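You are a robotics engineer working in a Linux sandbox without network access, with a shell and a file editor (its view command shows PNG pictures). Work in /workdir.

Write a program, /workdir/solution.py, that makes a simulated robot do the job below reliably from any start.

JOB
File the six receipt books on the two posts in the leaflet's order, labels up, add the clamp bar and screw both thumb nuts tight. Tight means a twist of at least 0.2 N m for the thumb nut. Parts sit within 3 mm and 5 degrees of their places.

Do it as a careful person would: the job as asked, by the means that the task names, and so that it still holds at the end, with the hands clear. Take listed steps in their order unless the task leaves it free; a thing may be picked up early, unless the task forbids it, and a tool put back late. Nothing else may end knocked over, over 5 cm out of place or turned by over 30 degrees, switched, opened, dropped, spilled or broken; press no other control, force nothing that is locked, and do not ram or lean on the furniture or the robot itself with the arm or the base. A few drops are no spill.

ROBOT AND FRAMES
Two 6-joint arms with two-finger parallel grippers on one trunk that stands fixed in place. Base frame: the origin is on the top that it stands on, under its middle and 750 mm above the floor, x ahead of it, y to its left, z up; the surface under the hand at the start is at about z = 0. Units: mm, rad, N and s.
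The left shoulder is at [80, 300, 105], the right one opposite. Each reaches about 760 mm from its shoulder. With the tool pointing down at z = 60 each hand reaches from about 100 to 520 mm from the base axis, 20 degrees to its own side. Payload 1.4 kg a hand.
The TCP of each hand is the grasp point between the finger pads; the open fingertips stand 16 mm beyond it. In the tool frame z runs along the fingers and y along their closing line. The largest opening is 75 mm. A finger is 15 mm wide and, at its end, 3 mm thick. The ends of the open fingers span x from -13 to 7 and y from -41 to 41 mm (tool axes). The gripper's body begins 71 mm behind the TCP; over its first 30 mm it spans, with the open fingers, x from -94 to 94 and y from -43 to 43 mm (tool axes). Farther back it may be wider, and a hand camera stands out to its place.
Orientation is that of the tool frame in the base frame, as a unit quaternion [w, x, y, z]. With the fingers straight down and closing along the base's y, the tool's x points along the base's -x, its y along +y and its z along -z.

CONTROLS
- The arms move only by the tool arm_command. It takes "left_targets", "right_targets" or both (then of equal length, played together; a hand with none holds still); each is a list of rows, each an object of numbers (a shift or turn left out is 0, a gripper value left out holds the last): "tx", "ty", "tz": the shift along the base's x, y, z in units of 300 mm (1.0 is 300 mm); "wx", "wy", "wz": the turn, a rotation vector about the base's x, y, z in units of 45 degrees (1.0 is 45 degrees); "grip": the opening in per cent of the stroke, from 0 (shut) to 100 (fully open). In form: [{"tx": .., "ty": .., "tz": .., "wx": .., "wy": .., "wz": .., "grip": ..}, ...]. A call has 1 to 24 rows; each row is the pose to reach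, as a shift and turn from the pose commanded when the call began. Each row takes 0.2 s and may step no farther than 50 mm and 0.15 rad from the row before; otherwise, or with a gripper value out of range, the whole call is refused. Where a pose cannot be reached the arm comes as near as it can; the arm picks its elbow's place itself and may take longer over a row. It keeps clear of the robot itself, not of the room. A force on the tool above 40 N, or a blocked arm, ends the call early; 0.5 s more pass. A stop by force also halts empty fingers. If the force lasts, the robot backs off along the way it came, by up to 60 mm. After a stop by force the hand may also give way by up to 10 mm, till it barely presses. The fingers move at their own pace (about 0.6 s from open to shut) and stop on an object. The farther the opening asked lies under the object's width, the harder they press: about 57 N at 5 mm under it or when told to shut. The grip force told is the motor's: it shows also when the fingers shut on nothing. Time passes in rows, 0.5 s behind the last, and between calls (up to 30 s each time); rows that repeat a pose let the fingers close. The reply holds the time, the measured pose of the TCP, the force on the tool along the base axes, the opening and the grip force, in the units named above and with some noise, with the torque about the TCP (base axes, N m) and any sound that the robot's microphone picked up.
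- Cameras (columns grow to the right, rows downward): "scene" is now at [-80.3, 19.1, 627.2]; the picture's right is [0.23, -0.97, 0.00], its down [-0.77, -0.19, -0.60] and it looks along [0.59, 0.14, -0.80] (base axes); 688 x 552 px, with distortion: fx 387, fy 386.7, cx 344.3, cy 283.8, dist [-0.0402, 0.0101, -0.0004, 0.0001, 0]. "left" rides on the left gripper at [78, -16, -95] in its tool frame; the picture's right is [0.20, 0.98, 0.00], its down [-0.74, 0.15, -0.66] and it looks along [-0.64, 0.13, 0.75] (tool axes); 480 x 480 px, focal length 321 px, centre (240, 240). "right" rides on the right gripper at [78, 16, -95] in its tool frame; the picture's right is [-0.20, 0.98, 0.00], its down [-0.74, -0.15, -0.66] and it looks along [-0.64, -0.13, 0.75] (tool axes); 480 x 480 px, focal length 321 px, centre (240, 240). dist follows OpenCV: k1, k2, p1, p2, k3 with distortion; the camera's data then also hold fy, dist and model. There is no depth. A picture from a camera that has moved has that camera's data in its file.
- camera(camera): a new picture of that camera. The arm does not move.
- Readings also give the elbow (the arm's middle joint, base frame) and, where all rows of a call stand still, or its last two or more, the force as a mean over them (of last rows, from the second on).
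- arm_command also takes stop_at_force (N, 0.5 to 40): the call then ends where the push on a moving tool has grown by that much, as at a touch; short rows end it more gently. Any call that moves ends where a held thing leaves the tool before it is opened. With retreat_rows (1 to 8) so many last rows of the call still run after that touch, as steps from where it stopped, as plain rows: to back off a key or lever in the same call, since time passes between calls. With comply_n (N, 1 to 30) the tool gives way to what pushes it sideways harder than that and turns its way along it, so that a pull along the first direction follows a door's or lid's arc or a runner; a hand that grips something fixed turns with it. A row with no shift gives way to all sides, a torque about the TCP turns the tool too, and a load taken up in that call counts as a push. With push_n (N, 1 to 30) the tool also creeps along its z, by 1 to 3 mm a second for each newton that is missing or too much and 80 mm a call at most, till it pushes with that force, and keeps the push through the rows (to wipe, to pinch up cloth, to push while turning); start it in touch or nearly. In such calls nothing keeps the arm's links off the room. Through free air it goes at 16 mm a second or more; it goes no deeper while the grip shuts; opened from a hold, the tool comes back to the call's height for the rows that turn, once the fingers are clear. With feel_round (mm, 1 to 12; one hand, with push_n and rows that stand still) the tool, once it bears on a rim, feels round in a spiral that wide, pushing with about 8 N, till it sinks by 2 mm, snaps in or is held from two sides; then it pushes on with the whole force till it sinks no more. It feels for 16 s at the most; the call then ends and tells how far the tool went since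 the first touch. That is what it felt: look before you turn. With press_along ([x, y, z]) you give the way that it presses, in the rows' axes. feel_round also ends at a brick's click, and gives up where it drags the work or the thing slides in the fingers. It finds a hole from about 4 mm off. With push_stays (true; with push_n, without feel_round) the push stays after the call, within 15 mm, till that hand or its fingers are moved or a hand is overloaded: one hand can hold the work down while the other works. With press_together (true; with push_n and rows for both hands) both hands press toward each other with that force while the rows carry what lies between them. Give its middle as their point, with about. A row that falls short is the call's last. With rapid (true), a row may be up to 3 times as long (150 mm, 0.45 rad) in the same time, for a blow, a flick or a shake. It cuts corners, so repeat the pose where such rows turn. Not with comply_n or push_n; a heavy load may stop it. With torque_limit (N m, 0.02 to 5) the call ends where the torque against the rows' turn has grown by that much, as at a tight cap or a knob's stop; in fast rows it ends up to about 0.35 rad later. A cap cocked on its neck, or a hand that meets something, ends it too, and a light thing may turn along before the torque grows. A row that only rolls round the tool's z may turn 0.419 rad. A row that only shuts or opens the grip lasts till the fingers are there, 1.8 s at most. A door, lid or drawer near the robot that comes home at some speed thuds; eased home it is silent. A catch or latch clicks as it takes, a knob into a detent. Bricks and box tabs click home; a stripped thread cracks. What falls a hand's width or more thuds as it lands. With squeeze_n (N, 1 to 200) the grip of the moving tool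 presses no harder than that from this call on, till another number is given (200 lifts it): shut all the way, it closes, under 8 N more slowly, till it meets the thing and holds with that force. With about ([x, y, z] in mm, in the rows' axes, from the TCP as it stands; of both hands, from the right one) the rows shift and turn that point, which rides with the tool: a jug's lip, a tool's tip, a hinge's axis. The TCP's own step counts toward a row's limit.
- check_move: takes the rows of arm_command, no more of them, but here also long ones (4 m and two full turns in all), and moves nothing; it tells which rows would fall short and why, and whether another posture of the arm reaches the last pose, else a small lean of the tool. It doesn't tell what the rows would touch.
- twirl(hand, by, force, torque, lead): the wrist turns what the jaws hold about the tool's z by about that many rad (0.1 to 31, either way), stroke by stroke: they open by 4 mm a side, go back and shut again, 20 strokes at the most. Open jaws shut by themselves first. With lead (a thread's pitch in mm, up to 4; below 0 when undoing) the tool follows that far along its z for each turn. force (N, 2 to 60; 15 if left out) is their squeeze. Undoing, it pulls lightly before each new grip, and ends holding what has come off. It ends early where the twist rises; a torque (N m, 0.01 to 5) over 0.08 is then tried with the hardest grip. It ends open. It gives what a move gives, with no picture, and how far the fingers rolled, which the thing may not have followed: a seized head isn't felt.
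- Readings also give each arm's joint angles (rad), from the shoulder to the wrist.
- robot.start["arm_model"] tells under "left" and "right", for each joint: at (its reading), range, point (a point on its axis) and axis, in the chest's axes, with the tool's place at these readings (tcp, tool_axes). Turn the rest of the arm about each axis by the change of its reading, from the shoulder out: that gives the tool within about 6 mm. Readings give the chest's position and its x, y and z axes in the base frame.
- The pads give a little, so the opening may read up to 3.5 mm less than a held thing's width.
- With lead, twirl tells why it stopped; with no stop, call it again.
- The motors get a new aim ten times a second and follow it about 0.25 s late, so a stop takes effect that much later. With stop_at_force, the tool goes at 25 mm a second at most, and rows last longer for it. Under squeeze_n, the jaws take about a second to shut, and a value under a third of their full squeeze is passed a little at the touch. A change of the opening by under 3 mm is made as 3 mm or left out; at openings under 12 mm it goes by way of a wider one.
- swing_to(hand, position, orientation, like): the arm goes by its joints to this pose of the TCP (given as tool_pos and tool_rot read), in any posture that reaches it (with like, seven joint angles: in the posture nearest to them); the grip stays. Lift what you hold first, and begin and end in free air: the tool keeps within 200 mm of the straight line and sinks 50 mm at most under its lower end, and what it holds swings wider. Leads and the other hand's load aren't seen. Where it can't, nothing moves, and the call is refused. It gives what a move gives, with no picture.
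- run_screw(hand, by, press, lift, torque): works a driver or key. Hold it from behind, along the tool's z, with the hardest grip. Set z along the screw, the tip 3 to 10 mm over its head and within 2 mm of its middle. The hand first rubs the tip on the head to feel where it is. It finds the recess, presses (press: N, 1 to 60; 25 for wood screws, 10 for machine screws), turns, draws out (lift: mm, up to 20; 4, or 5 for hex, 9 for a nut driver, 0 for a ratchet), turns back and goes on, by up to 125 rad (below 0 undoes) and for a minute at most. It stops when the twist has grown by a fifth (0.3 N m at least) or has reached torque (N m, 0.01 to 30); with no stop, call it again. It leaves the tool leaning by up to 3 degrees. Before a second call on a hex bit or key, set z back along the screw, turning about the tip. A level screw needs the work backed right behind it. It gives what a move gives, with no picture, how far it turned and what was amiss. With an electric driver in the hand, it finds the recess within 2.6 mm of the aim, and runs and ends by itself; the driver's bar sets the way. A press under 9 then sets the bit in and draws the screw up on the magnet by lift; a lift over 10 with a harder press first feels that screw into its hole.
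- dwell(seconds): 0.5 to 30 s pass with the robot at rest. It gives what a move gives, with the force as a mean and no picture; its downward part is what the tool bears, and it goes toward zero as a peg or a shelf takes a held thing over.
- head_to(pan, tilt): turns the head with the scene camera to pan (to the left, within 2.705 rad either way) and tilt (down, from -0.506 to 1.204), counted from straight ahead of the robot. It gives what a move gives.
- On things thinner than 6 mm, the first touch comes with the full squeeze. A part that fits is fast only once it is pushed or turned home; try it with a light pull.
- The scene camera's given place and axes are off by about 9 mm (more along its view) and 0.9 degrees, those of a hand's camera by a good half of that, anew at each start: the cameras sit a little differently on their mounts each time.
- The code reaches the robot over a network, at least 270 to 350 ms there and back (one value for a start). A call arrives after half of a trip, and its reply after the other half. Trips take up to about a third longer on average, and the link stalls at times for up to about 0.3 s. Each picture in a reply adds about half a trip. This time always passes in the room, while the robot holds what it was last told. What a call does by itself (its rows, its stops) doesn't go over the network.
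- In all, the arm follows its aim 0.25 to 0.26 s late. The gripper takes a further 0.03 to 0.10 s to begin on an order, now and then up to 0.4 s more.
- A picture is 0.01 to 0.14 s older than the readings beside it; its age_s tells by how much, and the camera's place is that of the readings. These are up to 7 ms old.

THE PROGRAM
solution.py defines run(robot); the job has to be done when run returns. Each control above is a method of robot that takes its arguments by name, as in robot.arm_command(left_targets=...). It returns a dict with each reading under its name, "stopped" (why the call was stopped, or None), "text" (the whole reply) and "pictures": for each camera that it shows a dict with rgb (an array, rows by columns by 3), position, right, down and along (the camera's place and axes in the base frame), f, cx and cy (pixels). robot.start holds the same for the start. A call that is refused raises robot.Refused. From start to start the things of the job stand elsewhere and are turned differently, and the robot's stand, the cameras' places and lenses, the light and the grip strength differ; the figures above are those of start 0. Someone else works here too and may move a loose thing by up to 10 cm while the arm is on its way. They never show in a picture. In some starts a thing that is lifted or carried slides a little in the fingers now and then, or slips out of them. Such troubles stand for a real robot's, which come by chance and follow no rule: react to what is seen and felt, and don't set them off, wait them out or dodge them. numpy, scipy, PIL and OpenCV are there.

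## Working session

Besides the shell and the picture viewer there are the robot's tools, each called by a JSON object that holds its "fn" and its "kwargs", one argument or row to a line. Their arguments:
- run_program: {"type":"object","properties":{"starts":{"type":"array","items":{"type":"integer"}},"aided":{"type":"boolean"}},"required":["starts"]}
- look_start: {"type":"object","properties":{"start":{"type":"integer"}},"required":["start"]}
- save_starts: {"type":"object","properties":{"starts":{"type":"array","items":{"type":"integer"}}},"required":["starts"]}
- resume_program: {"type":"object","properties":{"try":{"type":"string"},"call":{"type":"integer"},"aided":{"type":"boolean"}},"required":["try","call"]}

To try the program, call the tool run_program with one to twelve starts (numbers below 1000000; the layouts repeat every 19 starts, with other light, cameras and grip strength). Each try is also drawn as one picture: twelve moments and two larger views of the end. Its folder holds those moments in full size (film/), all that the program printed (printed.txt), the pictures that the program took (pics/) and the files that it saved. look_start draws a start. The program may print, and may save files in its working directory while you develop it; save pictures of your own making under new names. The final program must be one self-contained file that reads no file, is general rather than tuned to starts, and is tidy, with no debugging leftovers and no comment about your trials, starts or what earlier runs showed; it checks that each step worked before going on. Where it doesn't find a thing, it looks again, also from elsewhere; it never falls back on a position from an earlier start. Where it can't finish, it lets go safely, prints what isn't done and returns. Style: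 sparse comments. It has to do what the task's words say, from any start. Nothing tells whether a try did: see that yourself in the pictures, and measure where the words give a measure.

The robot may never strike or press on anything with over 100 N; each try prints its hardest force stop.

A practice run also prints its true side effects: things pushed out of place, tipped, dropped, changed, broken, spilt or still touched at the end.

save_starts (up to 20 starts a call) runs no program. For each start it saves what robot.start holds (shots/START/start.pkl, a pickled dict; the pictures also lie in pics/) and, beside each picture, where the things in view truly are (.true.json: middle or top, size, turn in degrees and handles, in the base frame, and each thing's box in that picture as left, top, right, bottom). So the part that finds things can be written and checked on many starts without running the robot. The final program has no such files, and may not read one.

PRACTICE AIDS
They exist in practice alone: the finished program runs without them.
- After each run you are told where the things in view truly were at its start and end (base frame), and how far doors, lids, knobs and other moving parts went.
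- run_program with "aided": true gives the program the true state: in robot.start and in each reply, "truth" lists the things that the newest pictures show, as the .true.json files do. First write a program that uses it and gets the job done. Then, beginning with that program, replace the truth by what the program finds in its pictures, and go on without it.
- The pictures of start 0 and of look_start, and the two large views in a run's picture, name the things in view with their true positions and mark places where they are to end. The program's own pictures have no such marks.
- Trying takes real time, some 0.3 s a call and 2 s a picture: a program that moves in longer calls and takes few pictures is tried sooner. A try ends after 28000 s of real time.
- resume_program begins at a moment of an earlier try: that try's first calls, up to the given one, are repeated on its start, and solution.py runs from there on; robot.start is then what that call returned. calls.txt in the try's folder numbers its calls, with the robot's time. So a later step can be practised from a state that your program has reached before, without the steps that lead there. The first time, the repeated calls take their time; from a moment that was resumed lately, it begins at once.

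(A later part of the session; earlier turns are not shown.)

{"fn": "run_program", "kwargs": {
  "starts": [190,191,192,193,194,196,197,199,201,205,206,207],
  "aided": true
}}

```text
start 190: the program ran to its end; ended at 1206 s after 509 calls; force stops 0; side effects: none; picture: runs/025_start190/film.png
truly, at the start (base frame, mm): post file base middle [280.0, 114.0, 51.0], turned -8.0 degrees; january receipt book middle [274.0, -149.0, 14.0], turned -95.0 degrees; february receipt book middle [367.0, 340.0, 14.0], turned -94.0 degrees; march receipt book middle [175.0, 306.0, 14.0], turned 102.0 degrees; april receipt book middle [190.0, -138.0, 14.0], turned -98.0 degrees; may receipt book middle [283.0, 343.0, 14.0], turned -89.0 degrees; june receipt book middle [357.0, -159.0, 14.0], turned -99.0 degrees; clamp bar middle [452.0, 255.0, 17.0], turned -69.0 degrees; thumb nut middle [337.0, -266.0, 10.0], turned -176.0 degrees; thumb nut middle [435.0, -197.0, 16.0], turned -151.0 degrees; left receipt board middle [301.0, 343.0, 4.0], turned -92.0 degrees; ballpoint pen middle [271.0, -320.0, 4.0], turned -172.0 degrees; right receipt board middle [292.0, -151.0, 4.0], turned -97.0 degrees; tape roll middle [655.0, 385.0, 24.0], turned 180.0 degrees; file cover middle [519.0, -591.0, 44.0], turned to -0.0 degrees (shut 0.0, open 178.0); lever arch file middle [520.0, -590.0, 23.0], turned 138.0 degrees
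truly, at the end (base frame, mm): post file base middle [282.0, 113.0, 51.0], turned -3.0 degrees; january receipt book middle [282.0, 111.0, 22.0], turned -3.0 degrees; february receipt book middle [281.0, 110.0, 33.0], turned -3.0 degrees; march receipt book middle [282.0, 110.0, 45.0], turned -4.0 degrees; april receipt book middle [282.0, 111.0, 57.0], turned -3.0 degrees; may receipt book middle [282.0, 110.0, 69.0], turned -3.0 degrees; june receipt book middle [281.0, 110.0, 81.0], turned -3.0 degrees; clamp bar middle [283.0, 127.0, 97.0], turned -3.0 degrees; thumb nut middle [322.0, 124.0, 99.0], turned 165.0 degrees; thumb nut middle [243.0, 129.0, 99.0], turned 120.0 degrees; ballpoint pen middle [271.0, -320.0, 4.0], turned -172.0 degrees; left receipt board middle [301.0, 343.0, 4.0], turned -92.0 degrees; file cover middle [426.0, -666.0, 119.0], turned to -0.0 degrees (shut 0.0, open 178.0); lever arch file middle [425.0, -665.0, 83.0], turned -144.0 degrees; file cover middle [519.0, -591.0, 44.0], turned to -0.0 degrees (shut 0.0, open 178.0); right receipt board middle [292.0, -151.0, 4.0], turned -97.0 degrees
truly, parts that move: file cover turns from 0 (shut) to 178 (open) degrees: -0 at the start, -0 to -0 on the way, -0 at the end; file cover turns from 0 (shut) to 178 (open) degrees: -0 at the start, -0 to -0 on the way, -0 at the end; file cover turns from 0 (shut) to 178 (open) degrees: -0 at the start, -0 to -0 on the way, -0 at the end

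start 191: the program ran to its end; ended at 1426 s after 555 calls; force stops 0; side effects: none; picture: runs/025_start191/film.png
truly, at the start (base frame, mm): post file base middle [391.0, 91.0, 51.0], turned -32.0 degrees; january receipt book middle [331.0, -220.0, 14.0], turned -85.0 degrees; february receipt book middle [426.0, 300.0, 14.0], turned -92.0 degrees; march receipt book middle [213.0, 385.0, 14.0], turned -138.0 degrees; april receipt book middle [246.0, -224.0, 14.0], turned -88.0 degrees; may receipt book middle [342.0, 300.0, 14.0], turned -87.0 degrees; june receipt book middle [414.0, -215.0, 14.0], turned -89.0 degrees; clamp bar middle [508.0, 277.0, 18.0], turned -93.0 degrees; thumb nut middle [502.0, -291.0, 16.0], turned -28.0 degrees; thumb nut middle [419.0, -108.0, 10.0], turned 125.0 degrees; left receipt board middle [360.0, 300.0, 4.0], turned -90.0 degrees; right receipt board middle [349.0, -219.0, 4.0], turned -87.0 degrees; ballpoint pen middle [321.0, -370.0, 4.0], turned -172.0 degrees; tape roll middle [705.0, 335.0, 24.0], turned 180.0 degrees; file cover middle [569.0, -641.0, 44.0], turned to -0.0 degrees (shut 0.0, open 178.0); lever arch file middle [570.0, -640.0, 23.0], turned 138.0 degrees
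truly, at the end (base frame, mm): post file base middle [391.0, 92.0, 51.0], turned -32.0 degrees; january receipt book middle [389.0, 90.0, 22.0], turned -32.0 degrees; february receipt book middle [389.0, 90.0, 33.0], turned -32.0 degrees; march receipt book middle [389.0, 90.0, 45.0], turned -32.0 degrees; april receipt book middle [390.0, 90.0, 57.0], turned -32.0 degrees; may receipt book middle [389.0, 90.0, 69.0], turned -32.0 degrees; june receipt book middle [389.0, 90.0, 81.0], turned -32.0 degrees; clamp bar middle [398.0, 104.0, 97.0], turned -32.0 degrees; thumb nut middle [364.0, 125.0, 99.0], turned -133.0 degrees; thumb nut middle [432.0, 83.0, 99.0], turned -122.0 degrees; ballpoint pen middle [321.0, -370.0, 4.0], turned -172.0 degrees; left receipt board middle [360.0, 300.0, 4.0], turned -90.0 degrees; right receipt board middle [349.0, -219.0, 4.0], turned -87.0 degrees; file cover middle [476.0, -716.0, 119.0], turned to -0.0 degrees (shut 0.0, open 178.0); lever arch file middle [475.0, -715.0, 83.0], turned -144.0 degrees; visitor chair middle [90.0, -316.0, -359.0], turned 90.0 degrees
truly, parts that move: file cover turns from 0 (shut) to 178 (open) degrees: -0 at the start, -0 to -0 on the way, -0 at the end; file cover turns from 0 (shut) to 178 (open) degrees: -0 at the start, -0 to -0 on the way, -0 at the end; file cover turns from 0 (shut) to 178 (open) degrees: -0 at the start, -0 to -0 on the way, -0 at the end

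start 192: the program ran to its end; ended at 1482 s after 581 calls; force stops 0; side effects: none; picture: runs/025_start192/film.png
truly, at the start (base frame, mm): post file base middle [354.0, 143.0, 51.0], turned 164.0 degrees; january receipt book middle [327.0, -161.0, 14.0], turned -93.0 degrees; february receipt book middle [361.0, 340.0, 14.0], turned -89.0 degrees; march receipt book middle [167.0, 286.0, 14.0], turned 104.0 degrees; april receipt book middle [242.0, -153.0, 14.0], turned -96.0 degrees; may receipt book middle [277.0, 336.0, 14.0], turned -84.0 degrees; june receipt book middle [408.0, -262.0, 14.0], turned -92.0 degrees; clamp bar middle [455.0, 309.0, 16.0], turned 79.0 degrees; thumb nut middle [467.0, -75.0, 16.0], turned 42.0 degrees; thumb nut middle [468.0, -224.0, 16.0], turned 162.0 degrees; left receipt board middle [296.0, 337.0, 4.0], turned -87.0 degrees; ballpoint pen middle [271.0, -320.0, 4.0], turned -172.0 degrees; right receipt board middle [344.0, -162.0, 4.0], turned -95.0 degrees; tape roll middle [655.0, 385.0, 24.0], turned 180.0 degrees; file cover middle [519.0, -591.0, 44.0], turned to -0.0 degrees (shut 0.0, open 178.0); lever arch file middle [520.0, -590.0, 23.0], turned 138.0 degrees
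truly, at the end (base frame, mm): post file base middle [354.0, 143.0, 51.0], turned 163.0 degrees; january receipt book middle [355.0, 146.0, 22.0], turned 163.0 degrees; february receipt book middle [354.0, 145.0, 33.0], turned 163.0 degrees; march receipt book middle [354.0, 146.0, 45.0], turned 163.0 degrees; april receipt book middle [355.0, 145.0, 57.0], turned 163.0 degrees; may receipt book middle [355.0, 145.0, 69.0], turned 163.0 degrees; june receipt book middle [355.0, 145.0, 81.0], turned 163.0 degrees; clamp bar middle [349.0, 129.0, 97.0], turned -17.0 degrees; thumb nut middle [388.0, 118.0, 99.0], turned -28.0 degrees; thumb nut middle [312.0, 141.0, 99.0], turned 27.0 degrees; ballpoint pen middle [271.0, -320.0, 4.0], turned -172.0 degrees; left receipt board middle [295.0, 337.0, 4.0], turned -87.0 degrees; file cover middle [426.0, -666.0, 119.0], turned to -0.0 degrees (shut 0.0, open 178.0); lever arch file middle [425.0, -665.0, 83.0], turned -144.0 degrees; file cover middle [519.0, -591.0, 44.0], turned to -0.0 degrees (shut 0.0, open 178.0); lever arch file middle [520.0, -590.0, 23.0], turned 138.0 degrees
truly, parts that move: file cover turns from 0 (shut) to 178 (open) degrees: -0 at the start, -0 to -0 on the way, -0 at the end; file cover turns from 0 (shut) to 178 (open) degrees: -0 at the start, -0 to -0 on the way, -0 at the end; file cover turns from 0 (shut) to 178 (open) degrees: -0 at the start, -0 to -0 on the way, -0 at the end

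start 193: the program ran to its end; ended at 1255 s after 538 calls; force stops 0; side effects: none; picture: runs/025_start193/film.png
truly, at the start (base frame, mm): post file base middle [363.0, 140.0, 51.0], turned 160.0 degrees; january receipt book middle [308.0, -179.0, 14.0], turned -86.0 degrees; february receipt book middle [378.0, 361.0, 14.0], turned -94.0 degrees; march receipt book middle [179.0, 276.0, 14.0], turned 107.0 degrees; april receipt book middle [223.0, -182.0, 14.0], turned -89.0 degrees; may receipt book middle [294.0, 364.0, 14.0], turned -89.0 degrees; june receipt book middle [391.0, -177.0, 14.0], turned -90.0 degrees; clamp bar middle [442.0, 358.0, 18.0], turned -92.0 degrees; thumb nut middle [448.0, -118.0, 16.0], turned 85.0 degrees; thumb nut middle [468.0, -273.0, 16.0], turned -93.0 degrees; left receipt board middle [312.0, 363.0, 4.0], turned -92.0 degrees; ballpoint pen middle [271.0, -320.0, 4.0], turned -172.0 degrees; right receipt board middle [325.0, -179.0, 4.0], turned -88.0 degrees; tape roll middle [655.0, 385.0, 24.0], turned 180.0 degrees; file cover middle [519.0, -591.0, 44.0], turned to -0.0 degrees (shut 0.0, open 178.0); receipt file leaflet middle [675.0, 107.0, 133.0], turned -91.0 degrees
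truly, at the end (base frame, mm): post file base middle [363.0, 140.0, 51.0], turned 160.0 degrees; january receipt book middle [363.0, 143.0, 22.0], turned 159.0 degrees; february receipt book middle [364.0, 142.0, 34.0], turned 159.0 degrees; march receipt book middle [364.0, 142.0, 46.0], turned 159.0 degrees; april receipt book middle [364.0, 142.0, 58.0], turned 159.0 degrees; may receipt book middle [364.0, 142.0, 70.0], turned 159.0 degrees; june receipt book middle [364.0, 142.0, 82.0], turned 159.0 degrees; clamp bar middle [357.0, 127.0, 98.0], turned 160.0 degrees; thumb nut middle [448.0, -118.0, 16.0], turned 85.0 degrees; thumb nut middle [326.0, 171.0, 95.0], turned 165.0 degrees; ballpoint pen middle [271.0, -320.0, 4.0], turned -172.0 degrees; left receipt board middle [312.0, 363.0, 4.0], turned -92.0 degrees; file cover middle [426.0, -666.0, 119.0], turned to -0.0 degrees (shut 0.0, open 178.0); lever arch file middle [425.0, -665.0, 83.0], turned -144.0 degrees; right receipt board middle [325.0, -179.0, 4.0], turned -88.0 degrees; file cover middle [519.0, -591.0, 44.0], turned to -0.0 degrees (shut 0.0, open 178.0)
truly, parts that move: file cover turns from 0 (shut) to 178 (open) degrees: -0 at the start, -0 to -0 on the way, -0 at the end; file cover turns from 0 (shut) to 178 (open) degrees: -0 at the start, -0 to -0 on the way, -0 at the end; file cover turns from 0 (shut) to 178 (open) degrees: -0 at the start, -0 to -0 on the way, -0 at the end
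Stopped - first thumb nut: it is not on its post. Not done: first thumb nut, second thumb nut

start 194: the program ran to its end; ended at 1398 s after 527 calls; force stops 0; side effects: none; picture: runs/025_start194/film.png
truly, at the start (base frame, mm): post file base middle [333.0, -30.0, 51.0], turned -112.0 degrees; january receipt book middle [307.0, -274.0, 14.0], turned -90.0 degrees; february receipt book middle [362.0, 253.0, 14.0], turned -96.0 degrees; march receipt book middle [169.0, 231.0, 14.0], turned 93.0 degrees; april receipt book middle [222.0, -271.0, 14.0], turned -93.0 degrees; may receipt book middle [278.0, 259.0, 14.0], turned -91.0 degrees; june receipt book middle [390.0, -277.0, 14.0], turned -94.0 degrees; clamp bar middle [457.0, 264.0, 17.0], turned 40.0 degrees; thumb nut middle [462.0, -172.0, 11.0], turned 173.0 degrees; thumb nut middle [457.0, -267.0, 16.0], turned -175.0 degrees; right receipt board middle [324.0, -274.0, 4.0], turned -92.0 degrees; left receipt board middle [296.0, 258.0, 4.0], turned -94.0 degrees; ballpoint pen middle [271.0, -420.0, 4.0], turned -172.0 degrees; tape roll middle [655.0, 285.0, 24.0], turned 180.0 degrees; receipt file leaflet middle [645.0, 8.0, 133.0], turned -88.0 degrees; label packet middle [795.0, -320.0, 2.0], turned -166.0 degrees
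truly, at the end (base frame, mm): post file base middle [334.0, -30.0, 51.0], turned -112.0 degrees; january receipt book middle [332.0, -29.0, 22.0], turned -113.0 degrees; february receipt book middle [332.0, -29.0, 33.0], turned -113.0 degrees; march receipt book middle [331.0, -30.0, 45.0], turned -113.0 degrees; april receipt book middle [331.0, -30.0, 57.0], turned -112.0 degrees; may receipt book middle [331.0, -29.0, 69.0], turned -112.0 degrees; june receipt book middle [331.0, -30.0, 81.0], turned -112.0 degrees; clamp bar middle [347.0, -36.0, 97.0], turned -112.0 degrees; thumb nut middle [331.0, -73.0, 99.0], turned -26.0 degrees; thumb nut middle [362.0, 1.0, 99.0], turned 87.0 degrees; ballpoint pen middle [271.0, -420.0, 4.0], turned -172.0 degrees; left receipt board middle [296.0, 258.0, 4.0], turned -94.0 degrees; right receipt board middle [324.0, -274.0, 4.0], turned -92.0 degrees; file cover middle [426.0, -766.0, 119.0], turned to -0.0 degrees (shut 0.0, open 178.0); lever arch file middle [425.0, -765.0, 83.0], turned -144.0 degrees; file cover middle [519.0, -691.0, 44.0], turned to -0.0 degrees (shut 0.0, open 178.0)
truly, parts that move: file cover turns from 0 (shut) to 178 (open) degrees: -0 at the start, -0 to -0 on the way, -0 at the end; file cover turns from 0 (shut) to 178 (open) degrees: -0 at the start, -0 to -0 on the way, -0 at the end; file cover turns from 0 (shut) to 178 (open) degrees: -0 at the start, -0 to -0 on the way, -0 at the end

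start 196: the program ran to its end; ended at 1385 s after 572 calls; force stops 0; side effects: none; picture: runs/025_start196/film.png
truly, at the start (base frame, mm): post file base middle [448.0, -25.0, 51.0], turned 19.0 degrees; january receipt book middle [339.0, -310.0, 14.0], turned -79.0 degrees; february receipt book middle [416.0, 187.0, 14.0], turned -94.0 degrees; march receipt book middle [256.0, 232.0, 14.0], turned 92.0 degrees; april receipt book middle [256.0, -324.0, 14.0], turned -82.0 degrees; may receipt book middle [332.0, 190.0, 14.0], turned -89.0 degrees; june receipt book middle [421.0, -297.0, 14.0], turned -83.0 degrees; clamp bar middle [481.0, 184.0, 18.0], turned -92.0 degrees; thumb nut middle [511.0, -276.0, 11.0], turned -3.0 degrees; thumb nut middle [515.0, -241.0, 8.0], turned 155.0 degrees; right receipt board middle [357.0, -307.0, 4.0], turned -81.0 degrees; left receipt board middle [351.0, 189.0, 4.0], turned -92.0 degrees; ballpoint pen middle [321.0, -470.0, 4.0], turned -172.0 degrees; tape roll middle [705.0, 235.0, 24.0], turned 180.0 degrees; receipt file leaflet middle [690.0, -38.0, 133.0], turned -91.0 degrees
truly, at the end (base frame, mm): post file base middle [447.0, -25.0, 51.0], turned 19.0 degrees; january receipt book middle [449.0, -27.0, 22.0], turned 19.0 degrees; february receipt book middle [448.0, -28.0, 34.0], turned 19.0 degrees; march receipt book middle [449.0, -28.0, 46.0], turned 19.0 degrees; april receipt book middle [449.0, -27.0, 58.0], turned 19.0 degrees; may receipt book middle [449.0, -28.0, 70.0], turned 19.0 degrees; june receipt book middle [448.0, -27.0, 81.0], turned 19.0 degrees; clamp bar middle [443.0, -12.0, 97.0], turned 19.0 degrees; thumb nut middle [239.0, -59.0,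 8.0], turned -22.0 degrees; thumb nut middle [405.0, -25.0, 99.0], turned 9.0 degrees; ballpoint pen middle [321.0, -470.0, 4.0], turned -172.0 degrees; right receipt board middle [357.0, -307.0, 4.0], turned -81.0 degrees; left receipt board middle [351.0, 189.0, 4.0], turned -92.0 degrees; visitor chair middle [90.0, -416.0, -359.0], turned 90.0 degrees
truly, parts that move: file cover turns from 0 (shut) to 178 (open) degrees: -0 at the start, -0 to -0 on the way, -0 at the end
Stopped - second thumb nut: it slipped. Not done: second thumb nut

start 197: the program ran to its end; ended at 1344 s after 538 calls; force stops 0; side effects: none; picture: runs/025_start197/film.png
truly, at the start (base frame, mm): post file base middle [438.0, -21.0, 51.0], turned 176.0 degrees; january receipt book middle [362.0, -282.0, 14.0], turned -94.0 degrees; february receipt book middle [411.0, 181.0, 14.0], turned -113.0 degrees; march receipt book middle [254.0, 242.0, 14.0], turned -110.0 degrees; april receipt book middle [277.0, -272.0, 14.0], turned -97.0 degrees; may receipt book middle [332.0, 211.0, 14.0], turned -108.0 degrees; june receipt book middle [444.0, -291.0, 14.0], turned -98.0 degrees; clamp bar middle [513.0, 130.0, 8.0], turned -109.0 degrees; thumb nut middle [511.0, -263.0, 16.0], turned -96.0 degrees; thumb nut middle [503.0, -332.0, 16.0], turned -96.0 degrees; right receipt board middle [379.0, -284.0, 4.0], turned -96.0 degrees; left receipt board middle [349.0, 205.0, 4.0], turned -111.0 degrees; ballpoint pen middle [321.0, -470.0, 4.0], turned -172.0 degrees; tape roll middle [705.0, 235.0, 24.0], turned 180.0 degrees; receipt file leaflet middle [740.0, -45.0, 133.0], turned -90.0 degrees
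truly, at the end (base frame, mm): post file base middle [438.0, -21.0, 51.0], turned 175.0 degrees; january receipt book middle [438.0, -19.0, 22.0], turned 175.0 degrees; february receipt book middle [438.0, -19.0, 33.0], turned 175.0 degrees; march receipt book middle [439.0, -19.0, 45.0], turned 175.0 degrees; april receipt book middle [438.0, -19.0, 57.0], turned 175.0 degrees; may receipt book middle [438.0, -19.0, 69.0], turned 175.0 degrees; june receipt book middle [438.0, -19.0, 81.0], turned 175.0 degrees; clamp bar middle [436.0, -36.0, 97.0], turned 175.0 degrees; thumb nut middle [397.0, -32.0, 99.0], turned 96.0 degrees; thumb nut middle [476.0, -39.0, 99.0], turned 168.0 degrees; ballpoint pen middle [321.0, -470.0, 4.0], turned -172.0 degrees; right receipt board middle [379.0, -284.0, 4.0], turned -96.0 degrees; left receipt board middle [349.0, 205.0, 4.0], turned -111.0 degrees; visitor chair middle [90.0, -416.0, -359.0], turned 90.0 degrees
truly, parts that move: file cover turns from 0 (shut) to 178 (open) degrees: -0 at the start, -0 to -0 on the way, -0 at the end

start 199: the program ran to its end; ended at 1243 s after 529 calls; force stops 0; side effects: none; picture: runs/025_start199/film.png
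truly, at the start (base frame, mm): post file base middle [318.0, 107.0, 51.0], turned -3.0 degrees; january receipt book middle [310.0, -156.0, 14.0], turned -79.0 degrees; february receipt book middle [355.0, 367.0, 14.0], turned 101.0 degrees; march receipt book middle [160.0, 254.0, 14.0], turned -88.0 degrees; april receipt book middle [226.0, -169.0, 14.0], turned -82.0 degrees; may receipt book middle [237.0, 317.0, 14.0], turned 95.0 degrees; june receipt book middle [392.0, -144.0, 14.0], turned -83.0 degrees; clamp bar middle [440.0, 350.0, 18.0], turned -90.0 degrees; thumb nut middle [445.0, -275.0, 8.0], turned 33.0 degrees; thumb nut middle [463.0, -97.0, 16.0], turned 84.0 degrees; left receipt board middle [310.0, 350.0, 4.0], turned -90.0 degrees; ballpoint pen middle [271.0, -320.0, 4.0], turned -172.0 degrees; right receipt board middle [327.0, -154.0, 4.0], turned -81.0 degrees; tape roll middle [655.0, 385.0, 24.0], turned 180.0 degrees; receipt file leaflet middle [633.0, 108.0, 133.0], turned -88.0 degrees; file cover middle [519.0, -591.0, 44.0], turned to -0.0 degrees (shut 0.0, open 178.0)
truly, at the end (base frame, mm): post file base middle [299.0, 96.0, 51.0], turned 128.0 degrees; january receipt book middle [302.0, 97.0, 22.0], turned 128.0 degrees; february receipt book middle [301.0, 98.0, 34.0], turned 128.0 degrees; march receipt book middle [301.0, 97.0, 46.0], turned 128.0 degrees; april receipt book middle [301.0, 98.0, 58.0], turned 128.0 degrees; may receipt book middle [301.0, 97.0, 70.0], turned 128.0 degrees; june receipt book middle [301.0, 97.0, 82.0], turned 128.0 degrees; clamp bar middle [289.0, 87.0, 98.0], turned -52.0 degrees; thumb nut middle [445.0, -275.0, 8.0], turned 33.0 degrees; thumb nut middle [313.0, 56.0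, 100.0], turned -64.0 degrees; left receipt board middle [296.0, 379.0, 4.0], turned -92.0 degrees; ballpoint pen middle [271.0, -320.0, 4.0], turned -172.0 degrees; file cover middle [426.0, -666.0, 119.0], turned to -0.0 degrees (shut 0.0, open 178.0); lever arch file middle [425.0, -665.0, 83.0], turned -144.0 degrees; file cover middle [519.0, -591.0, 44.0], turned to -0.0 degrees (shut 0.0, open 178.0); lever arch file middle [520.0, -590.0, 23.0], turned 138.0 degrees
truly, parts that move: file cover turns from 0 (shut) to 178 (open) degrees: -0 at the start, -0 to -0 on the way, -0 at the end; file cover turns from 0 (shut) to 178 (open) degrees: -0 at the start, -0 to -0 on the way, -0 at the end; file cover turns from 0 (shut) to 178 (open) degrees: -0 at the start, -0 to -0 on the way, -0 at the end
Stopped - first thumb nut: stopped in row 6 (left hand): the held thing left the tool; the commanded pose is now the measured one. Not done: first thumb nut, second thumb nut

start 201: the program ran to its end; ended at 1634 s after 610 calls; force stops 0; side effects: none; picture: runs/025_start201/film.png
truly, at the start (base frame, mm): post file base middle [383.0, 172.0, 51.0], turned -91.0 degrees; january receipt book middle [309.0, -111.0, 14.0], turned -89.0 degrees; february receipt book middle [414.0, 401.0, 14.0], turned -89.0 degrees; march receipt book middle [211.0, 343.0, 14.0], turned 178.0 degrees; april receipt book middle [224.0, -110.0, 14.0], turned -92.0 degrees; may receipt book middle [495.0, 384.0, 14.0], turned -92.0 degrees; june receipt book middle [392.0, -112.0, 14.0], turned -93.0 degrees; clamp bar middle [371.0, 278.0, 8.0], turned -1.0 degrees; thumb nut middle [455.0, -189.0, 16.0], turned 88.0 degrees; thumb nut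 middle [463.0, -85.0, 16.0], turned 103.0 degrees; ballpoint pen middle [321.0, -270.0, 4.0], turned -172.0 degrees; left receipt board middle [348.0, 398.0, 4.0], turned -87.0 degrees; right receipt board middle [327.0, -112.0, 4.0], turned -91.0 degrees; file cover middle [569.0, -541.0, 44.0], turned to -0.0 degrees (shut 0.0, open 178.0); lever arch file middle [570.0, -540.0, 23.0], turned 138.0 degrees; file cover middle [476.0, -616.0, 119.0], turned to -0.0 degrees (shut 0.0, open 178.0)
truly, at the end (base frame, mm): post file base middle [384.0, 172.0, 51.0], turned -91.0 degrees; january receipt book middle [382.0, 172.0, 22.0], turned -91.0 degrees; february receipt book middle [382.0, 172.0, 34.0], turned -92.0 degrees; march receipt book middle [238.0, 63.0, 6.0], turned 180.0 degrees; april receipt book middle [224.0, -110.0, 14.0], turned -92.0 degrees; may receipt book middle [495.0, 384.0, 14.0], turned -92.0 degrees; june receipt book middle [392.0, -112.0, 14.0], turned -93.0 degrees; clamp bar middle [371.0, 278.0, 8.0], turned -1.0 degrees; thumb nut middle [455.0, -189.0, 16.0], turned 88.0 degrees; thumb nut middle [463.0, -85.0, 16.0], turned 103.0 degrees; left receipt board middle [348.0, 398.0, 4.0], turned -87.0 degrees; ballpoint pen middle [321.0, -270.0, 4.0], turned -172.0 degrees; file cover middle [476.0, -616.0, 119.0], turned to -0.0 degrees (shut 0.0, open 178.0); lever arch file middle [475.0, -615.0, 83.0], turned -144.0 degrees; file cover middle [569.0, -541.0, 44.0], turned to -0.0 degrees (shut 0.0, open 178.0); lever arch file middle [570.0, -540.0, 23.0], turned 138.0 degrees
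truly, parts that move: file cover turns from 0 (shut) to 178 (open) degrees: -0 at the start, -0 to -0 on the way, -0 at the end; file cover turns from 0 (shut) to 178 (open) degrees: -0 at the start, -0 to -0 on the way, -0 at the end; file cover turns from 0 (shut) to 178 (open) degrees: -0 at the start, -0 to -0 on the way, -0 at the end
Stopped - March book: it does not go onto the posts. Not done: March book, April book, May book, June book, clamp bar, first thumb nut, second thumb nut

start 205: the program ran to its end; ended at 1420 s after 586 calls; force stops 0; side effects: none; picture: runs/025_start205/film.png
truly, at the start (base frame, mm): post file base middle [398.0, 194.0, 51.0], turned -161.0 degrees; january receipt book middle [291.0, -131.0, 14.0], turned -90.0 degrees; february receipt book middle [444.0, 412.0, 14.0], turned -91.0 degrees; march receipt book middle [224.0, 340.0, 14.0], turned -1.0 degrees; april receipt book middle [206.0, -128.0, 14.0], turned -93.0 degrees; may receipt book middle [360.0, 410.0, 14.0], turned -86.0 degrees; june receipt book middle [386.0, -85.0, 14.0], turned 101.0 degrees; clamp bar middle [508.0, 413.0, 18.0], turned -89.0 degrees; thumb nut middle [464.0, -172.0, 11.0], turned 30.0 degrees; thumb nut middle [519.0, -223.0, 8.0], turned 118.0 degrees; ballpoint pen middle [321.0, -270.0, 4.0], turned -172.0 degrees; left receipt board middle [378.0, 411.0, 4.0], turned -89.0 degrees; right receipt board middle [309.0, -132.0, 4.0], turned -92.0 degrees; file cover middle [569.0, -541.0, 44.0], turned to -0.0 degrees (shut 0.0, open 178.0); lever arch file middle [570.0, -540.0, 23.0], turned 138.0 degrees; file cover middle [476.0, -616.0, 119.0], turned to -0.0 degrees (shut 0.0, open 178.0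)
truly, at the end (base frame, mm): post file base middle [338.0, 164.0, 51.0], turned -24.0 degrees; january receipt book middle [337.0, 162.0, 22.0], turned -24.0 degrees; february receipt book middle [337.0, 162.0, 34.0], turned -24.0 degrees; march receipt book middle [337.0, 162.0, 46.0], turned -24.0 degrees; april receipt book middle [336.0, 162.0, 58.0], turned -24.0 degrees; may receipt book middle [336.0, 162.0, 70.0], turned -23.0 degrees; june receipt book middle [336.0, 162.0, 81.0], turned -23.0 degrees; clamp bar middle [343.0, 177.0, 97.0], turned -24.0 degrees; thumb nut middle [380.0, 161.0, 99.0], turned 117.0 degrees; thumb nut middle [307.0, 193.0, 99.0], turned 148.0 degrees; left receipt board middle [362.0, 443.0, 4.0], turned -88.0 degrees; ballpoint pen middle [321.0, -270.0, 4.0], turned -172.0 degrees; file cover middle [476.0, -616.0, 119.0], turned to -0.0 degrees (shut 0.0, open 178.0); lever arch file middle [475.0, -615.0, 83.0], turned -144.0 degrees; right receipt board middle [309.0, -132.0, 4.0], turned -92.0 degrees; file cover middle [569.0, -541.0, 44.0], turned to -0.0 degrees (shut 0.0, open 178.0)
truly, parts that move: file cover turns from 0 (shut) to 178 (open) degrees: -0 at the start, -0 to -0 on the way, -0 at the end; file cover turns from 0 (shut) to 178 (open) degrees: -0 at the start, -0 to -0 on the way, -0 at the end; file cover turns from 0 (shut) to 178 (open) degrees: -0 at the start, -0 to -0 on the way, -0 at the end
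ates(view, part, np.array(marks), 250)
  File "solution.py", line 1106, in candidates
    taken += [(other, apply(self.places[self.base], other.seats[0][:3, 3])[:2]) for other in self.base.filed]
                            ~~~~~~~~~~~^^^^^^^^^^^
KeyError: <<run_path>.Base object at 0x7f122d0d1940>

start 206: the program ran to its end; ended at 1165 s after 555 calls; force stops 0; side effects: none; picture: runs/025_start206/film.png
truly, at the start (base frame, mm): post file base middle [362.0, -75.0, 51.0], turned -73.0 degrees; january receipt book middle [343.0, -320.0, 14.0], turned -88.0 degrees; february receipt book middle [429.0, 198.0, 14.0], turned -86.0 degrees; march receipt book middle [199.0, 257.0, 13.0], turned -61.0 degrees; april receipt book middle [258.0, -320.0, 14.0], turned -91.0 degrees; may receipt book middle [346.0, 190.0, 14.0], turned -81.0 degrees; june receipt book middle [426.0, -320.0, 14.0], turned -92.0 degrees; clamp bar middle [524.0, 151.0, 16.0], turned -95.0 degrees; thumb nut middle [518.0, -252.0, 9.0], turned -15.0 degrees; thumb nut middle [421.0, -427.0, 11.0], turned 173.0 degrees; right receipt board middle [360.0, -320.0, 4.0], turned -90.0 degrees; left receipt board middle [364.0, 192.0, 4.0], turned -84.0 degrees; ballpoint pen middle [321.0, -470.0, 4.0], turned -172.0 degrees; tape roll middle [705.0, 235.0, 24.0], turned 180.0 degrees; receipt file leaflet middle [740.0, -45.0, 133.0], turned -90.0 degrees
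truly, at the end (base frame, mm): post file base middle [361.0, -77.0, 51.0], turned -75.0 degrees; january receipt book middle [241.0, -59.0, 25.0], turned 90.0 degrees; february receipt book middle [429.0, 198.0, 14.0], turned -86.0 degrees; march receipt book middle [199.0, 257.0, 13.0], turned -61.0 degrees; april receipt book middle [258.0, -320.0, 14.0], turned -91.0 degrees; may receipt book middle [346.0, 190.0, 14.0], turned -81.0 degrees; june receipt book middle [426.0, -320.0, 14.0], turned -92.0 degrees; clamp bar middle [524.0, 151.0, 16.0], turned -95.0 degrees; thumb nut middle [518.0, -252.0, 9.0], turned -15.0 degrees; thumb nut middle [421.0, -427.0, 11.0], turned 173.0 degrees; ballpoint pen middle [321.0, -470.0, 4.0], turned -172.0 degrees; right receipt board middle [360.0, -320.0, 4.0], turned -90.0 degrees; left receipt board middle [364.0, 192.0, 4.0], turned -84.0 degrees; visitor chair middle [90.0, -416.0, -359.0], turned 90.0 degrees
truly, parts that move: file cover turns from 0 (shut) to 178 (open) degrees: -0 at the start, -0 to -0 on the way, -0 at the end; file cover turns from 0 (shut) to 178 (open) degrees: -0 at the start, -0 to -0 on the way, -0 at the end
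Stopped - January book: it is nowhere to be seen. Not done: January book, February book, March book, April book, May book, June book, clamp bar, first thumb nut, second thumb nut

start 207: the program ran to its end; ended at 1359 s after 542 calls; force stops 0; side effects: none; picture: runs/025_start207/film.png
truly, at the start (base frame, mm): post file base middle [366.0, 180.0, 51.0], turned -162.0 degrees; january receipt book middle [343.0, -120.0, 14.0], turned -88.0 degrees; february receipt book middle [416.0, 384.0, 14.0], turned -97.0 degrees; march receipt book middle [243.0, 350.0, 14.0], turned -93.0 degrees; april receipt book middle [258.0, -120.0, 14.0], turned -91.0 degrees; may receipt book middle [333.0, 392.0, 14.0], turned -92.0 degrees; june receipt book middle [435.0, -179.0, 14.0], turned 102.0 degrees; clamp bar middle [480.0, 378.0, 18.0], turned -95.0 degrees; thumb nut middle [523.0, -78.0, 12.0], turned -94.0 degrees; thumb nut middle [482.0, -12.0, 9.0], turned -9.0 degrees; ballpoint pen middle [321.0, -270.0, 4.0], turned -172.0 degrees; left receipt board middle [351.0, 391.0, 4.0], turned -95.0 degrees; right receipt board middle [360.0, -120.0, 4.0], turned -90.0 degrees; file cover middle [569.0, -541.0, 44.0], turned to -0.0 degrees (shut 0.0, open 178.0); lever arch file middle [570.0, -540.0, 23.0], turned 138.0 degrees; file cover middle [476.0, -616.0, 119.0], turned to -0.0 degrees (shut 0.0, open 178.0)
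truly, at the end (base frame, mm): post file base middle [366.0, 180.0, 51.0], turned -162.0 degrees; january receipt book middle [366.0, 182.0, 22.0], turned -163.0 degrees; february receipt book middle [366.0, 182.0, 33.0], turned -163.0 degrees; march receipt book middle [366.0, 182.0, 45.0], turned -162.0 degrees; april receipt book middle [366.0, 182.0, 57.0], turned -163.0 degrees; may receipt book middle [366.0, 182.0, 69.0], turned -162.0 degrees; june receipt book middle [366.0, 182.0, 81.0], turned -163.0 degrees; clamp bar middle [370.0, 166.0, 97.0], turned -163.0 degrees; thumb nut middle [332.0, 154.0, 99.0], turned -151.0 degrees; thumb nut middle [408.0, 178.0, 99.0], turned -70.0 degrees; left receipt board middle [351.0, 391.0, 4.0], turned -95.0 degrees; ballpoint pen middle [321.0, -270.0, 4.0], turned -172.0 degrees; file cover middle [476.0, -616.0, 119.0], turned to -0.0 degrees (shut 0.0, open 178.0); lever arch file middle [475.0, -615.0, 83.0], turned -144.0 degrees; file cover middle [569.0, -541.0, 44.0], turned to -0.0 degrees (shut 0.0, open 178.0); lever arch file middle [570.0, -540.0, 23.0], turned 138.0 degrees
truly, parts that move: file cover turns from 0 (shut) to 178 (open) degrees: -0 at the start, -0 to -0 on the way, -0 at the end; file cover turns from 0 (shut) to 178 (open) degrees: -0 at the start, -0 to -0 on the way, -0 at the end; file cover turns from 0 (shut) to 178 (open) degrees: -0 at the start, -0 to -0 on the way, -0 at the end
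```

```bash
cd /workdir; for s in 190 191 192 193 194 196 197 199 201 205 206 207; do echo "== $s: $(grep -c peck runs/025_start$s/debug.txt) pecks"; grep -h "FAILED\|RELAY" runs/025_start$s/debug.txt | cut -c1-130 | awk '{ $4=$4; print "   ", $0}' ; done
```

```text
== 190: 14 pecks
    128 222.3 March book (171.1,308.3,8.1) yaw 102.6 up [ 0.03 -0.01] left 12.0 [-55. 0. 19.] [ 0. 0. -1.] RELAY
== 191: 15 pecks
    103 232.6 March book (213.7,383.0,8.5) yaw -138.2 up [0.74 0.7 ] left 6.2 [-40. 0. 19.] [ 0. 0. -1.] RELAY
    193 435.7 June book (415.7,-215.3,7.3) yaw -88.4 up [0.07 0.09] right 2.2 [ 0. 0. 19.] [ 0. 0. -1.] RELAY
    277 626.2 FAILED first thumb nut stopped in row 4 (right hand): the held thing left the tool; the commanded pose is now the meas
== 192: 30 pecks
    45 103.1 January book (324.9,-163.2,7.8) yaw -92.8 up [0.04 0.14] right 1.2 [ 0. 0. 19.] [ 0. 0. -1.] RELAY
    151 318.9 April book (240.1,-155.9,8.3) yaw -95.9 up [-0. 0.03] right 3.4 [-16. 0. 19.] [ 0. 0. -1.] RELAY
    220 480.6 June book (406.6,-263.3,7.5) yaw -91.5 up [-0.01 0.04] right 1.2 [ 0. 0. 19.] [ 0. 0. -1.] RELAY
    494 1312.2 FAILED second thumb nut the fingers missed it
== 193: 27 pecks
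    46 101.8 January book (305.5,-181.6,7.8) yaw -85.7 up [0.02 0.01] right 1.2 [ 0. 0. 19.] [ 0. 0. -1.] RELAY
    163 350.5 April book (220.7,-184.8,8.4) yaw -88.6 up [-0.03 -0.04] right 3.4 [-16. 0. 19.] [ 0. 0. -1.] RELAY
    186 402.5 FAILED April book it is not where it was
    243 532.6 June book (388.7,-179.4,7.4) yaw -89.6 up [-0.05 0.12] right 1.2 [ 0. 0. 19.] [ 0. 0. -1.] RELAY
    353 809.9 FAILED first thumb nut the base is not where it was
    401 939.6 FAILED first thumb nut it slipped
    446 1039.3 FAILED first thumb nut it is not on its post
    456 1066.5 FAILED first thumb nut it is not on its post
    466 1094.0 FAILED first thumb nut it is not on its post
    525 1218.8 FAILED first thumb nut it is not on its post
    535 1245.7 FAILED first thumb nut it is not on its post
== 194: 34 pecks
    69 156.3 FAILED February book it is not where it was
== 196: 10 pecks
    119 266.0 FAILED April book it is not where it was
    398 1038.6 second thumb nut (508.4,-276.4,2.4) yaw 101.3 up [42.97 6.06] right 7.2 [-9.84 0. 15.64] [ 0.87 -0. -0.5 ] RELAY
    429 1102.1 FAILED second thumb nut stopped in row 4 (right hand): the held thing left the tool; the commanded pose is now the mea
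    451 1144.7 FAILED second thumb nut it slipped
    472 1185.3 FAILED second thumb nut it slipped
    495 1230.9 FAILED second thumb nut it slipped
    518 1276.9 FAILED second thumb nut it slipped
    541 1323.2 FAILED second thumb nut it slipped
    563 1365.2 FAILED second thumb nut it slipped
== 197: 11 pecks
    77 167.6 FAILED February book it slipped
    164 362.9 FAILED May book it is not where it was
    232 523.2 clamp bar (504.2,133.0,8.4) yaw 71.2 up [ 53.47 -18.2 ] left 7.1 [-32. 15.39 -5.82] [ 0. -0.95 0.31] RELAY
== 199: 26 pecks
    73 165.8 FAILED February book it is not where it was
    267 581.9 FAILED first thumb nut it slipped
    386 940.1 FAILED first thumb nut the fingers missed it
    402 972.5 FAILED first thumb nut it is not where it was
    422 1011.7 FAILED first thumb nut stopped in row 2 (left hand): the held thing left the tool; the commanded pose is now the measu
    447 1062.3 FAILED first thumb nut stopped in row 6 (left hand): the held thing left the tool; the commanded pose is now the measu
    493 1165.6 FAILED first thumb nut stopped in row 7 (left hand): the held thing left the tool; the commanded pose is now the measu
    525 1234.7 FAILED first thumb nut stopped in row 6 (left hand): the held thing left the tool; the commanded pose is now the measu
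== 201: 128 pecks
    125 287.8 FAILED March book it slipped
    208 505.9 FAILED March book it does not go onto the posts
    288 731.5 FAILED March book it does not go onto the posts
    364 944.6 FAILED March book it does not go onto the posts
    443 1168.5 FAILED March book it does not go onto the posts
    521 1386.0 FAILED March book it does not go onto the posts
    602 1613.6 FAILED March book it does not go onto the posts
== 205: 10 pecks
    45 97.6 January book (292.8,-133.8,8.0) yaw -89.1 up [0. 0.02] right 1.7 [ 0. 0. 19.] [ 0. 0. -1.] RELAY
    108 236.4 March book (223.8,344.4,8.2) yaw -1.0 up [-0.18 -0.02] left 3.6 [16. 0. 19.] [ 0. 0. -1.] RELAY
    150 328.8 April book (208.1,-131.4,8.2) yaw -92.3 up [0. 0.01] right 4.0 [-16. 0. 19.] [ 0. 0. -1.] RELAY
    271 598.2 first thumb nut (518.9,-223.1,-2.8) yaw -10.7 up [0.94 0.7 ] right 2.5 [-2.78 0. 22.76] [ 0.17 0. -0.98] RELAY
    380 913.8 second thumb nut (456.9,-172.0,3.8) yaw 93.1 up [44.34 -0.97] right 4.8 [-8.98 0. 16.28] [ 0.82 0. -0.58] RELAY
    425 1003.9 FAILED second thumb nut stopped in row 4 (left hand): the held thing left the tool; the commanded pose is now the meas
    438 1035.6 second thumb nut (246.6,119.7,14.0) yaw 135.9 up [39.92 41.1 ] left 7.6 [-10.96 0. 9.01] [1. 0. 0.08] RELAY
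    574 1395.1 FAILED second thumb nut out of reach
== 206: 1 pecks
    46 96.8 FAILED January book it is not where it was
    73 156.0 FAILED January book stopped in row 12 (right hand): the held thing left the tool; the commanded pose is now the measur
    87 188.2 FAILED January book it is not where it was
    199 425.4 FAILED January book it is nowhere to be seen
    328 692.0 FAILED January book it is nowhere to be seen
    440 925.6 FAILED January book it is nowhere to be seen
    551 1157.3 FAILED January book it is nowhere to be seen
== 207: 19 pecks
    44 97.8 January book (343.7,-121.9,7.7) yaw -87.1 up [0.11 0.11] right 1.2 [ 0. 0. 19.] [ 0. 0. -1.] RELAY
    134 295.9 April book (258.9,-122.9,8.4) yaw -90.2 up [-0.02 0.04] right 3.4 [-16. 0. 19.] [ 0. 0. -1.] RELAY
    203 450.5 June book (431.9,-179.9,7.0) yaw 103.2 up [0.13 0.01] right 1.2 [ 0. 0. 19.] [ 0. 0. -1.] RELAY
    388 966.2 second thumb nut (515.1,-78.1,10.2) yaw 86.6 up [57.19 -3.34] right 8.9 [-10.41 -0. 6.36] [0.95 0. 0.32] RELAY
```

```bash
cd /workdir; grep -n "" runs/025_start199/debug.txt | sed -n '/first thumb nut (4.*direct/,$p' | cut -d: -f2- | cut -c1-190 | head -70
```

```text
 253  549.9 first thumb nut (462.4,-96.5,8.5) yaw 0.8 up [0.33 0.61] left 2.5 [-6.13  5.14 21.86] [ 0.38 -0.32 -0.87] direct
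 258  567.9    refit first thumb nut 0.95 69 [ 4.2 -1.   4.6 -0.3 -0.2  0. ]
 260  569.7    refit first thumb nut 0.97 69 [ 1.5  0.8 -0.8  0.2 -0.2  0. ]
 264  579.0    at grasp [-0.1 -0.9  1.5 -0.3 -0.2  0.1]
 265  580.3    opening 23.8 49.7
 267  581.9    hold 0.1 45 [ -0.4   9.5  -2.6  -2.  -20.    0.9] 24.5 0.1
 267  581.9 FAILED first thumb nut it slipped
 280  611.1    examine first thumb nut [466.8 -95.2  12. ] 
        0.81 (463.0,-96.0,8.5) yaw 0.3 up [0.42 0.21] 
        0.80 (463.1,-96.0,8.5) yaw -0.3 up [0.33 0.26] 
        0.80 (463.1,-96.0,8.5) yaw 0.6 up [0.28 0.23] 
        0.53 (468.9,-102.0,13.1) yaw -126.0 up [-35.08  26.24]
 280  611.1 first thumb nut (463.0,-96.0,8.5) yaw 0.3 up [0.42 0.21] left 2.5 [-6.13  5.14 21.86] [ 0.38 -0.32 -0.87] direct
 285  629.0    refit first thumb nut 0.94 69 [ 3.9 -1.2  4.2 -0.6 -0.4  0. ]
 287  630.9    refit first thumb nut 0.96 69 [ 1.4  1.2 -0.1 -0.   0.1  0. ]
 291  640.8    at grasp [-1.  -0.2 -0.8  0.1  0.1  0.2]
 292  642.0    opening 24.1 50.3
 294  643.9    hold 0.83 44 [ 1.2 -0.1  0.1  0.2  0.3 -0.1] 24.1 50.1
 294  643.9    shift [ 9.99 -0.45  0.  ]
 297  651.7    hold 0.82 45 [ 2.2 -0.4 -2.9  0.2  0.5 -0.1] 24.1 49.8
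 297  651.7    base June book 0.89 124 [ 1.6 -2.6  0.5 -0.5  0.1 -0. ] [0.29 0.23 0.24]
 297  651.7    posts 0.64 14 [ 0.2 -0.9  0.3  0.   0.  -0.1]
 301  665.5       peck [0. 0.] [0.73 0.12] [1.27] [-1.  -1.   0.1] [-2.   0.6  5.9]
 302  671.0       peck [-2.  0.] [-1.86  0.81] [1.16] [-0.8 -1.1  0.1] [-2.7  1.1  5.3]
 303  676.4       peck [-2.  -0.5] [-3.31 -0.52] [0.66] [-0.6 -0.7  0.1] [-1.7  1.   4.8]
 304  681.8       peck [-1.  -0.5] [-1.61 -0.72] [0.86] [-0.6 -0.7  0.1] [-1.9  1.4  7.7]
 305  687.3       peck [-0.5  0. ] [ 0.7  -0.37] [1.14] [-0.8 -1.  -0.1] [-0.9  1.5  3.9]
 307  689.0    hold 0.79 45 [-2.1  0.3  2.9  0.2  0.2 -0.1] 24.1 50.4
 309  691.0    hold 0.78 45 [ 0.5  0.3 -0.7 -0.5  0.   0.3] 24.1 50.3
 309  691.0    shift [ 9.99 -0.48  0.  ]
 312  696.7    hold 0.81 45 [ 0.4 -0.1 -0.5  0.1  0.2 -0. ] 24.1 50.7
 312  696.7    base June book 0.89 129 [-0.5  0.9  0.3 -0.4  0.1  0.1] [0.26 0.2  0.22]
 312  696.7    posts 0.89 19 [ 0.3 -0.8  0.5  0.  -0.  -0.4]
 316  710.5       peck [2.5 0. ] [ 3.46 -0.26] [0.27] [-0.4 -0.9 -0. ] [0.1 1.  4.2]
 317  715.9       peck [-0.5  0.5] [-0.44  0.38] [0.2] [-0.5 -1.  -0.2] [-1.4  1.4  3.3]
 318  721.4       peck [-0.5 -1. ] [-0.25 -1.59] [0.31] [-0.6 -0.9 -0.2] [-0.1  0.5  4.6]
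 319  726.8       peck [-1.   1.5] [-1.36  1.03] [0.36] [-0.3 -0.9 -0.3] [-0.4 -0.4  4.9]
 320  732.3       peck [1. 1.] [0.54 1.36] [0.04] [-0.3 -0.8 -0.2] [-0.8  1.3  3.5]
 322  733.9    hold 0.79 45 [-1.  -0.1  1.3  0.6 -0.1 -0.4] 24.1 49.9
 324  736.0    hold 0.79 45 [ 0.5  0.1 -0.8 -0.5  0.1  0.3] 24.1 49.6
 324  736.0    shift [ 9.99 -0.52  0.  ]
 327  741.5    hold 0.81 45 [ 2.1 -0.5 -2.7  0.1  0.7 -0. ] 24.1 49.9
 327  741.5    base June book 0.88 130 [-0.1  0.5  0.5 -0.4  0.1  0.3] [0.25 0.2  0.22]
 327  741.5    posts 0.84 19 [ 0.  -0.6  0.5  0.  -0.   0.1]
 331  755.4       peck [2. 0.] [4.94 0.34] [-3.36] [-0.5 -1.  -0.4] [ 1.1 -0.1  2.8]
 332  755.4    hold 0.86 45 [-2.5  0.6  3.4  0.  -0.7 -0. ] 24.1 50.1
 332  755.4    base June book 0.86 112 [ 1.7  3.4  3.1  0.5 -1.4  0.8] [0.3  0.5  0.58]
 332  755.4    posts 0.42 9 [ 0.1  0.   0.  -0.   0.  -0.1]
 332  755.4       sunk [ 8.54 -5.81 -6.41]
 334  757.6    hold 0.78 45 [ 0.7 -0.3 -1.  -0.   0.1  0.1] 24.1 50.1
 334  757.6    shift [ 9.99 -0.32  0.  ]
 337  763.3    hold 0.8 45 [-0.5  0.1  0.8  0.2  0.  -0.1] 24.1 50.1
 337  763.3    base June book 0.88 127 [-1.9 -2.9  0.3 -0.4  0.1 -0.9] [0.26 0.21 0.23]
 337  763.3    posts 0.79 14 [ 0.2 -0.9  0.3  0.   0.  -0.1]
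 341  777.6       peck [2. 0.] [2.17 0.08] [-0.02] [-0.5 -0.8 -0.1] [-1.6  1.4  4.2]
 342  783.1       peck [-1.  -0.5] [-1.    0.11] [-2.76] [-0.2 -0.5 -0.1] [-0.6  1.2  4. ]
 343  788.5       peck [-0.5 -1. ] [ 0.09 -1.64] [0.14] [-0.4 -0.8 -0.1] [-0.9  0.5  5.3]
 344  794.0       peck [-2.  -0.5] [-1.    0.62] [-6.41] [ 0.1 -0.4  0.1] [ 0.  -1.   1.9]
 345  794.0    hold 0.77 45 [ 0.3 -0.1 -0.3  0.3  0.7 -0.2] 24.1 50.1
 345  794.0    base June book 0.9 105 [-0.4  1.3  0.5 -0.5  0.3  0.1] [0.39 0.3  0.3 ]
 345  794.0    posts 0.17 2 [-0.1 -0.3  0.   0.  -0.  -0.1]
 345  794.0       sunk [-0.44  0.36 -6.22]
 346  798.1    nut turned (-40.3,14.6,96.8) yaw -44.6 up [ 0.05 -0.29] [-3.2  0.1 -1.4]
 349  800.6    seated 0.92 [-1.2 -0.8  4.5  0.1 -0.1 -0. ]
 349  800.6 screw first thumb nut 2.545755141776069 left [ 0.  0. -1.] 165.0
 352  808.3    base June book 1.0 137 [-1.5  2.6 -0.2  0.2  0.5  0.2] [0.07 0.14 0.22]
 352  808.3    posts 0.83 11 [ 0.7 -0.2  0.1  0.   0.  -0.1]
 352  808.3    nut seen 0.93 [-0.6 -0.4  3.7 -0.4 -0.8 -0. ]
 359  826.1       stroke 0 164.4 [ 0.8 -2.3  0.2] [ 1.3 -3.   1.8] [0.12, -0.12, 0.06] 22.7 49.8 None
 361  835.8       stroke 0 164.3 [ 0.4 -0.7  1. ] [ 6.  -5.   3.9] [0.07, 0.36, 0.12] 24.1 50.2 None
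```

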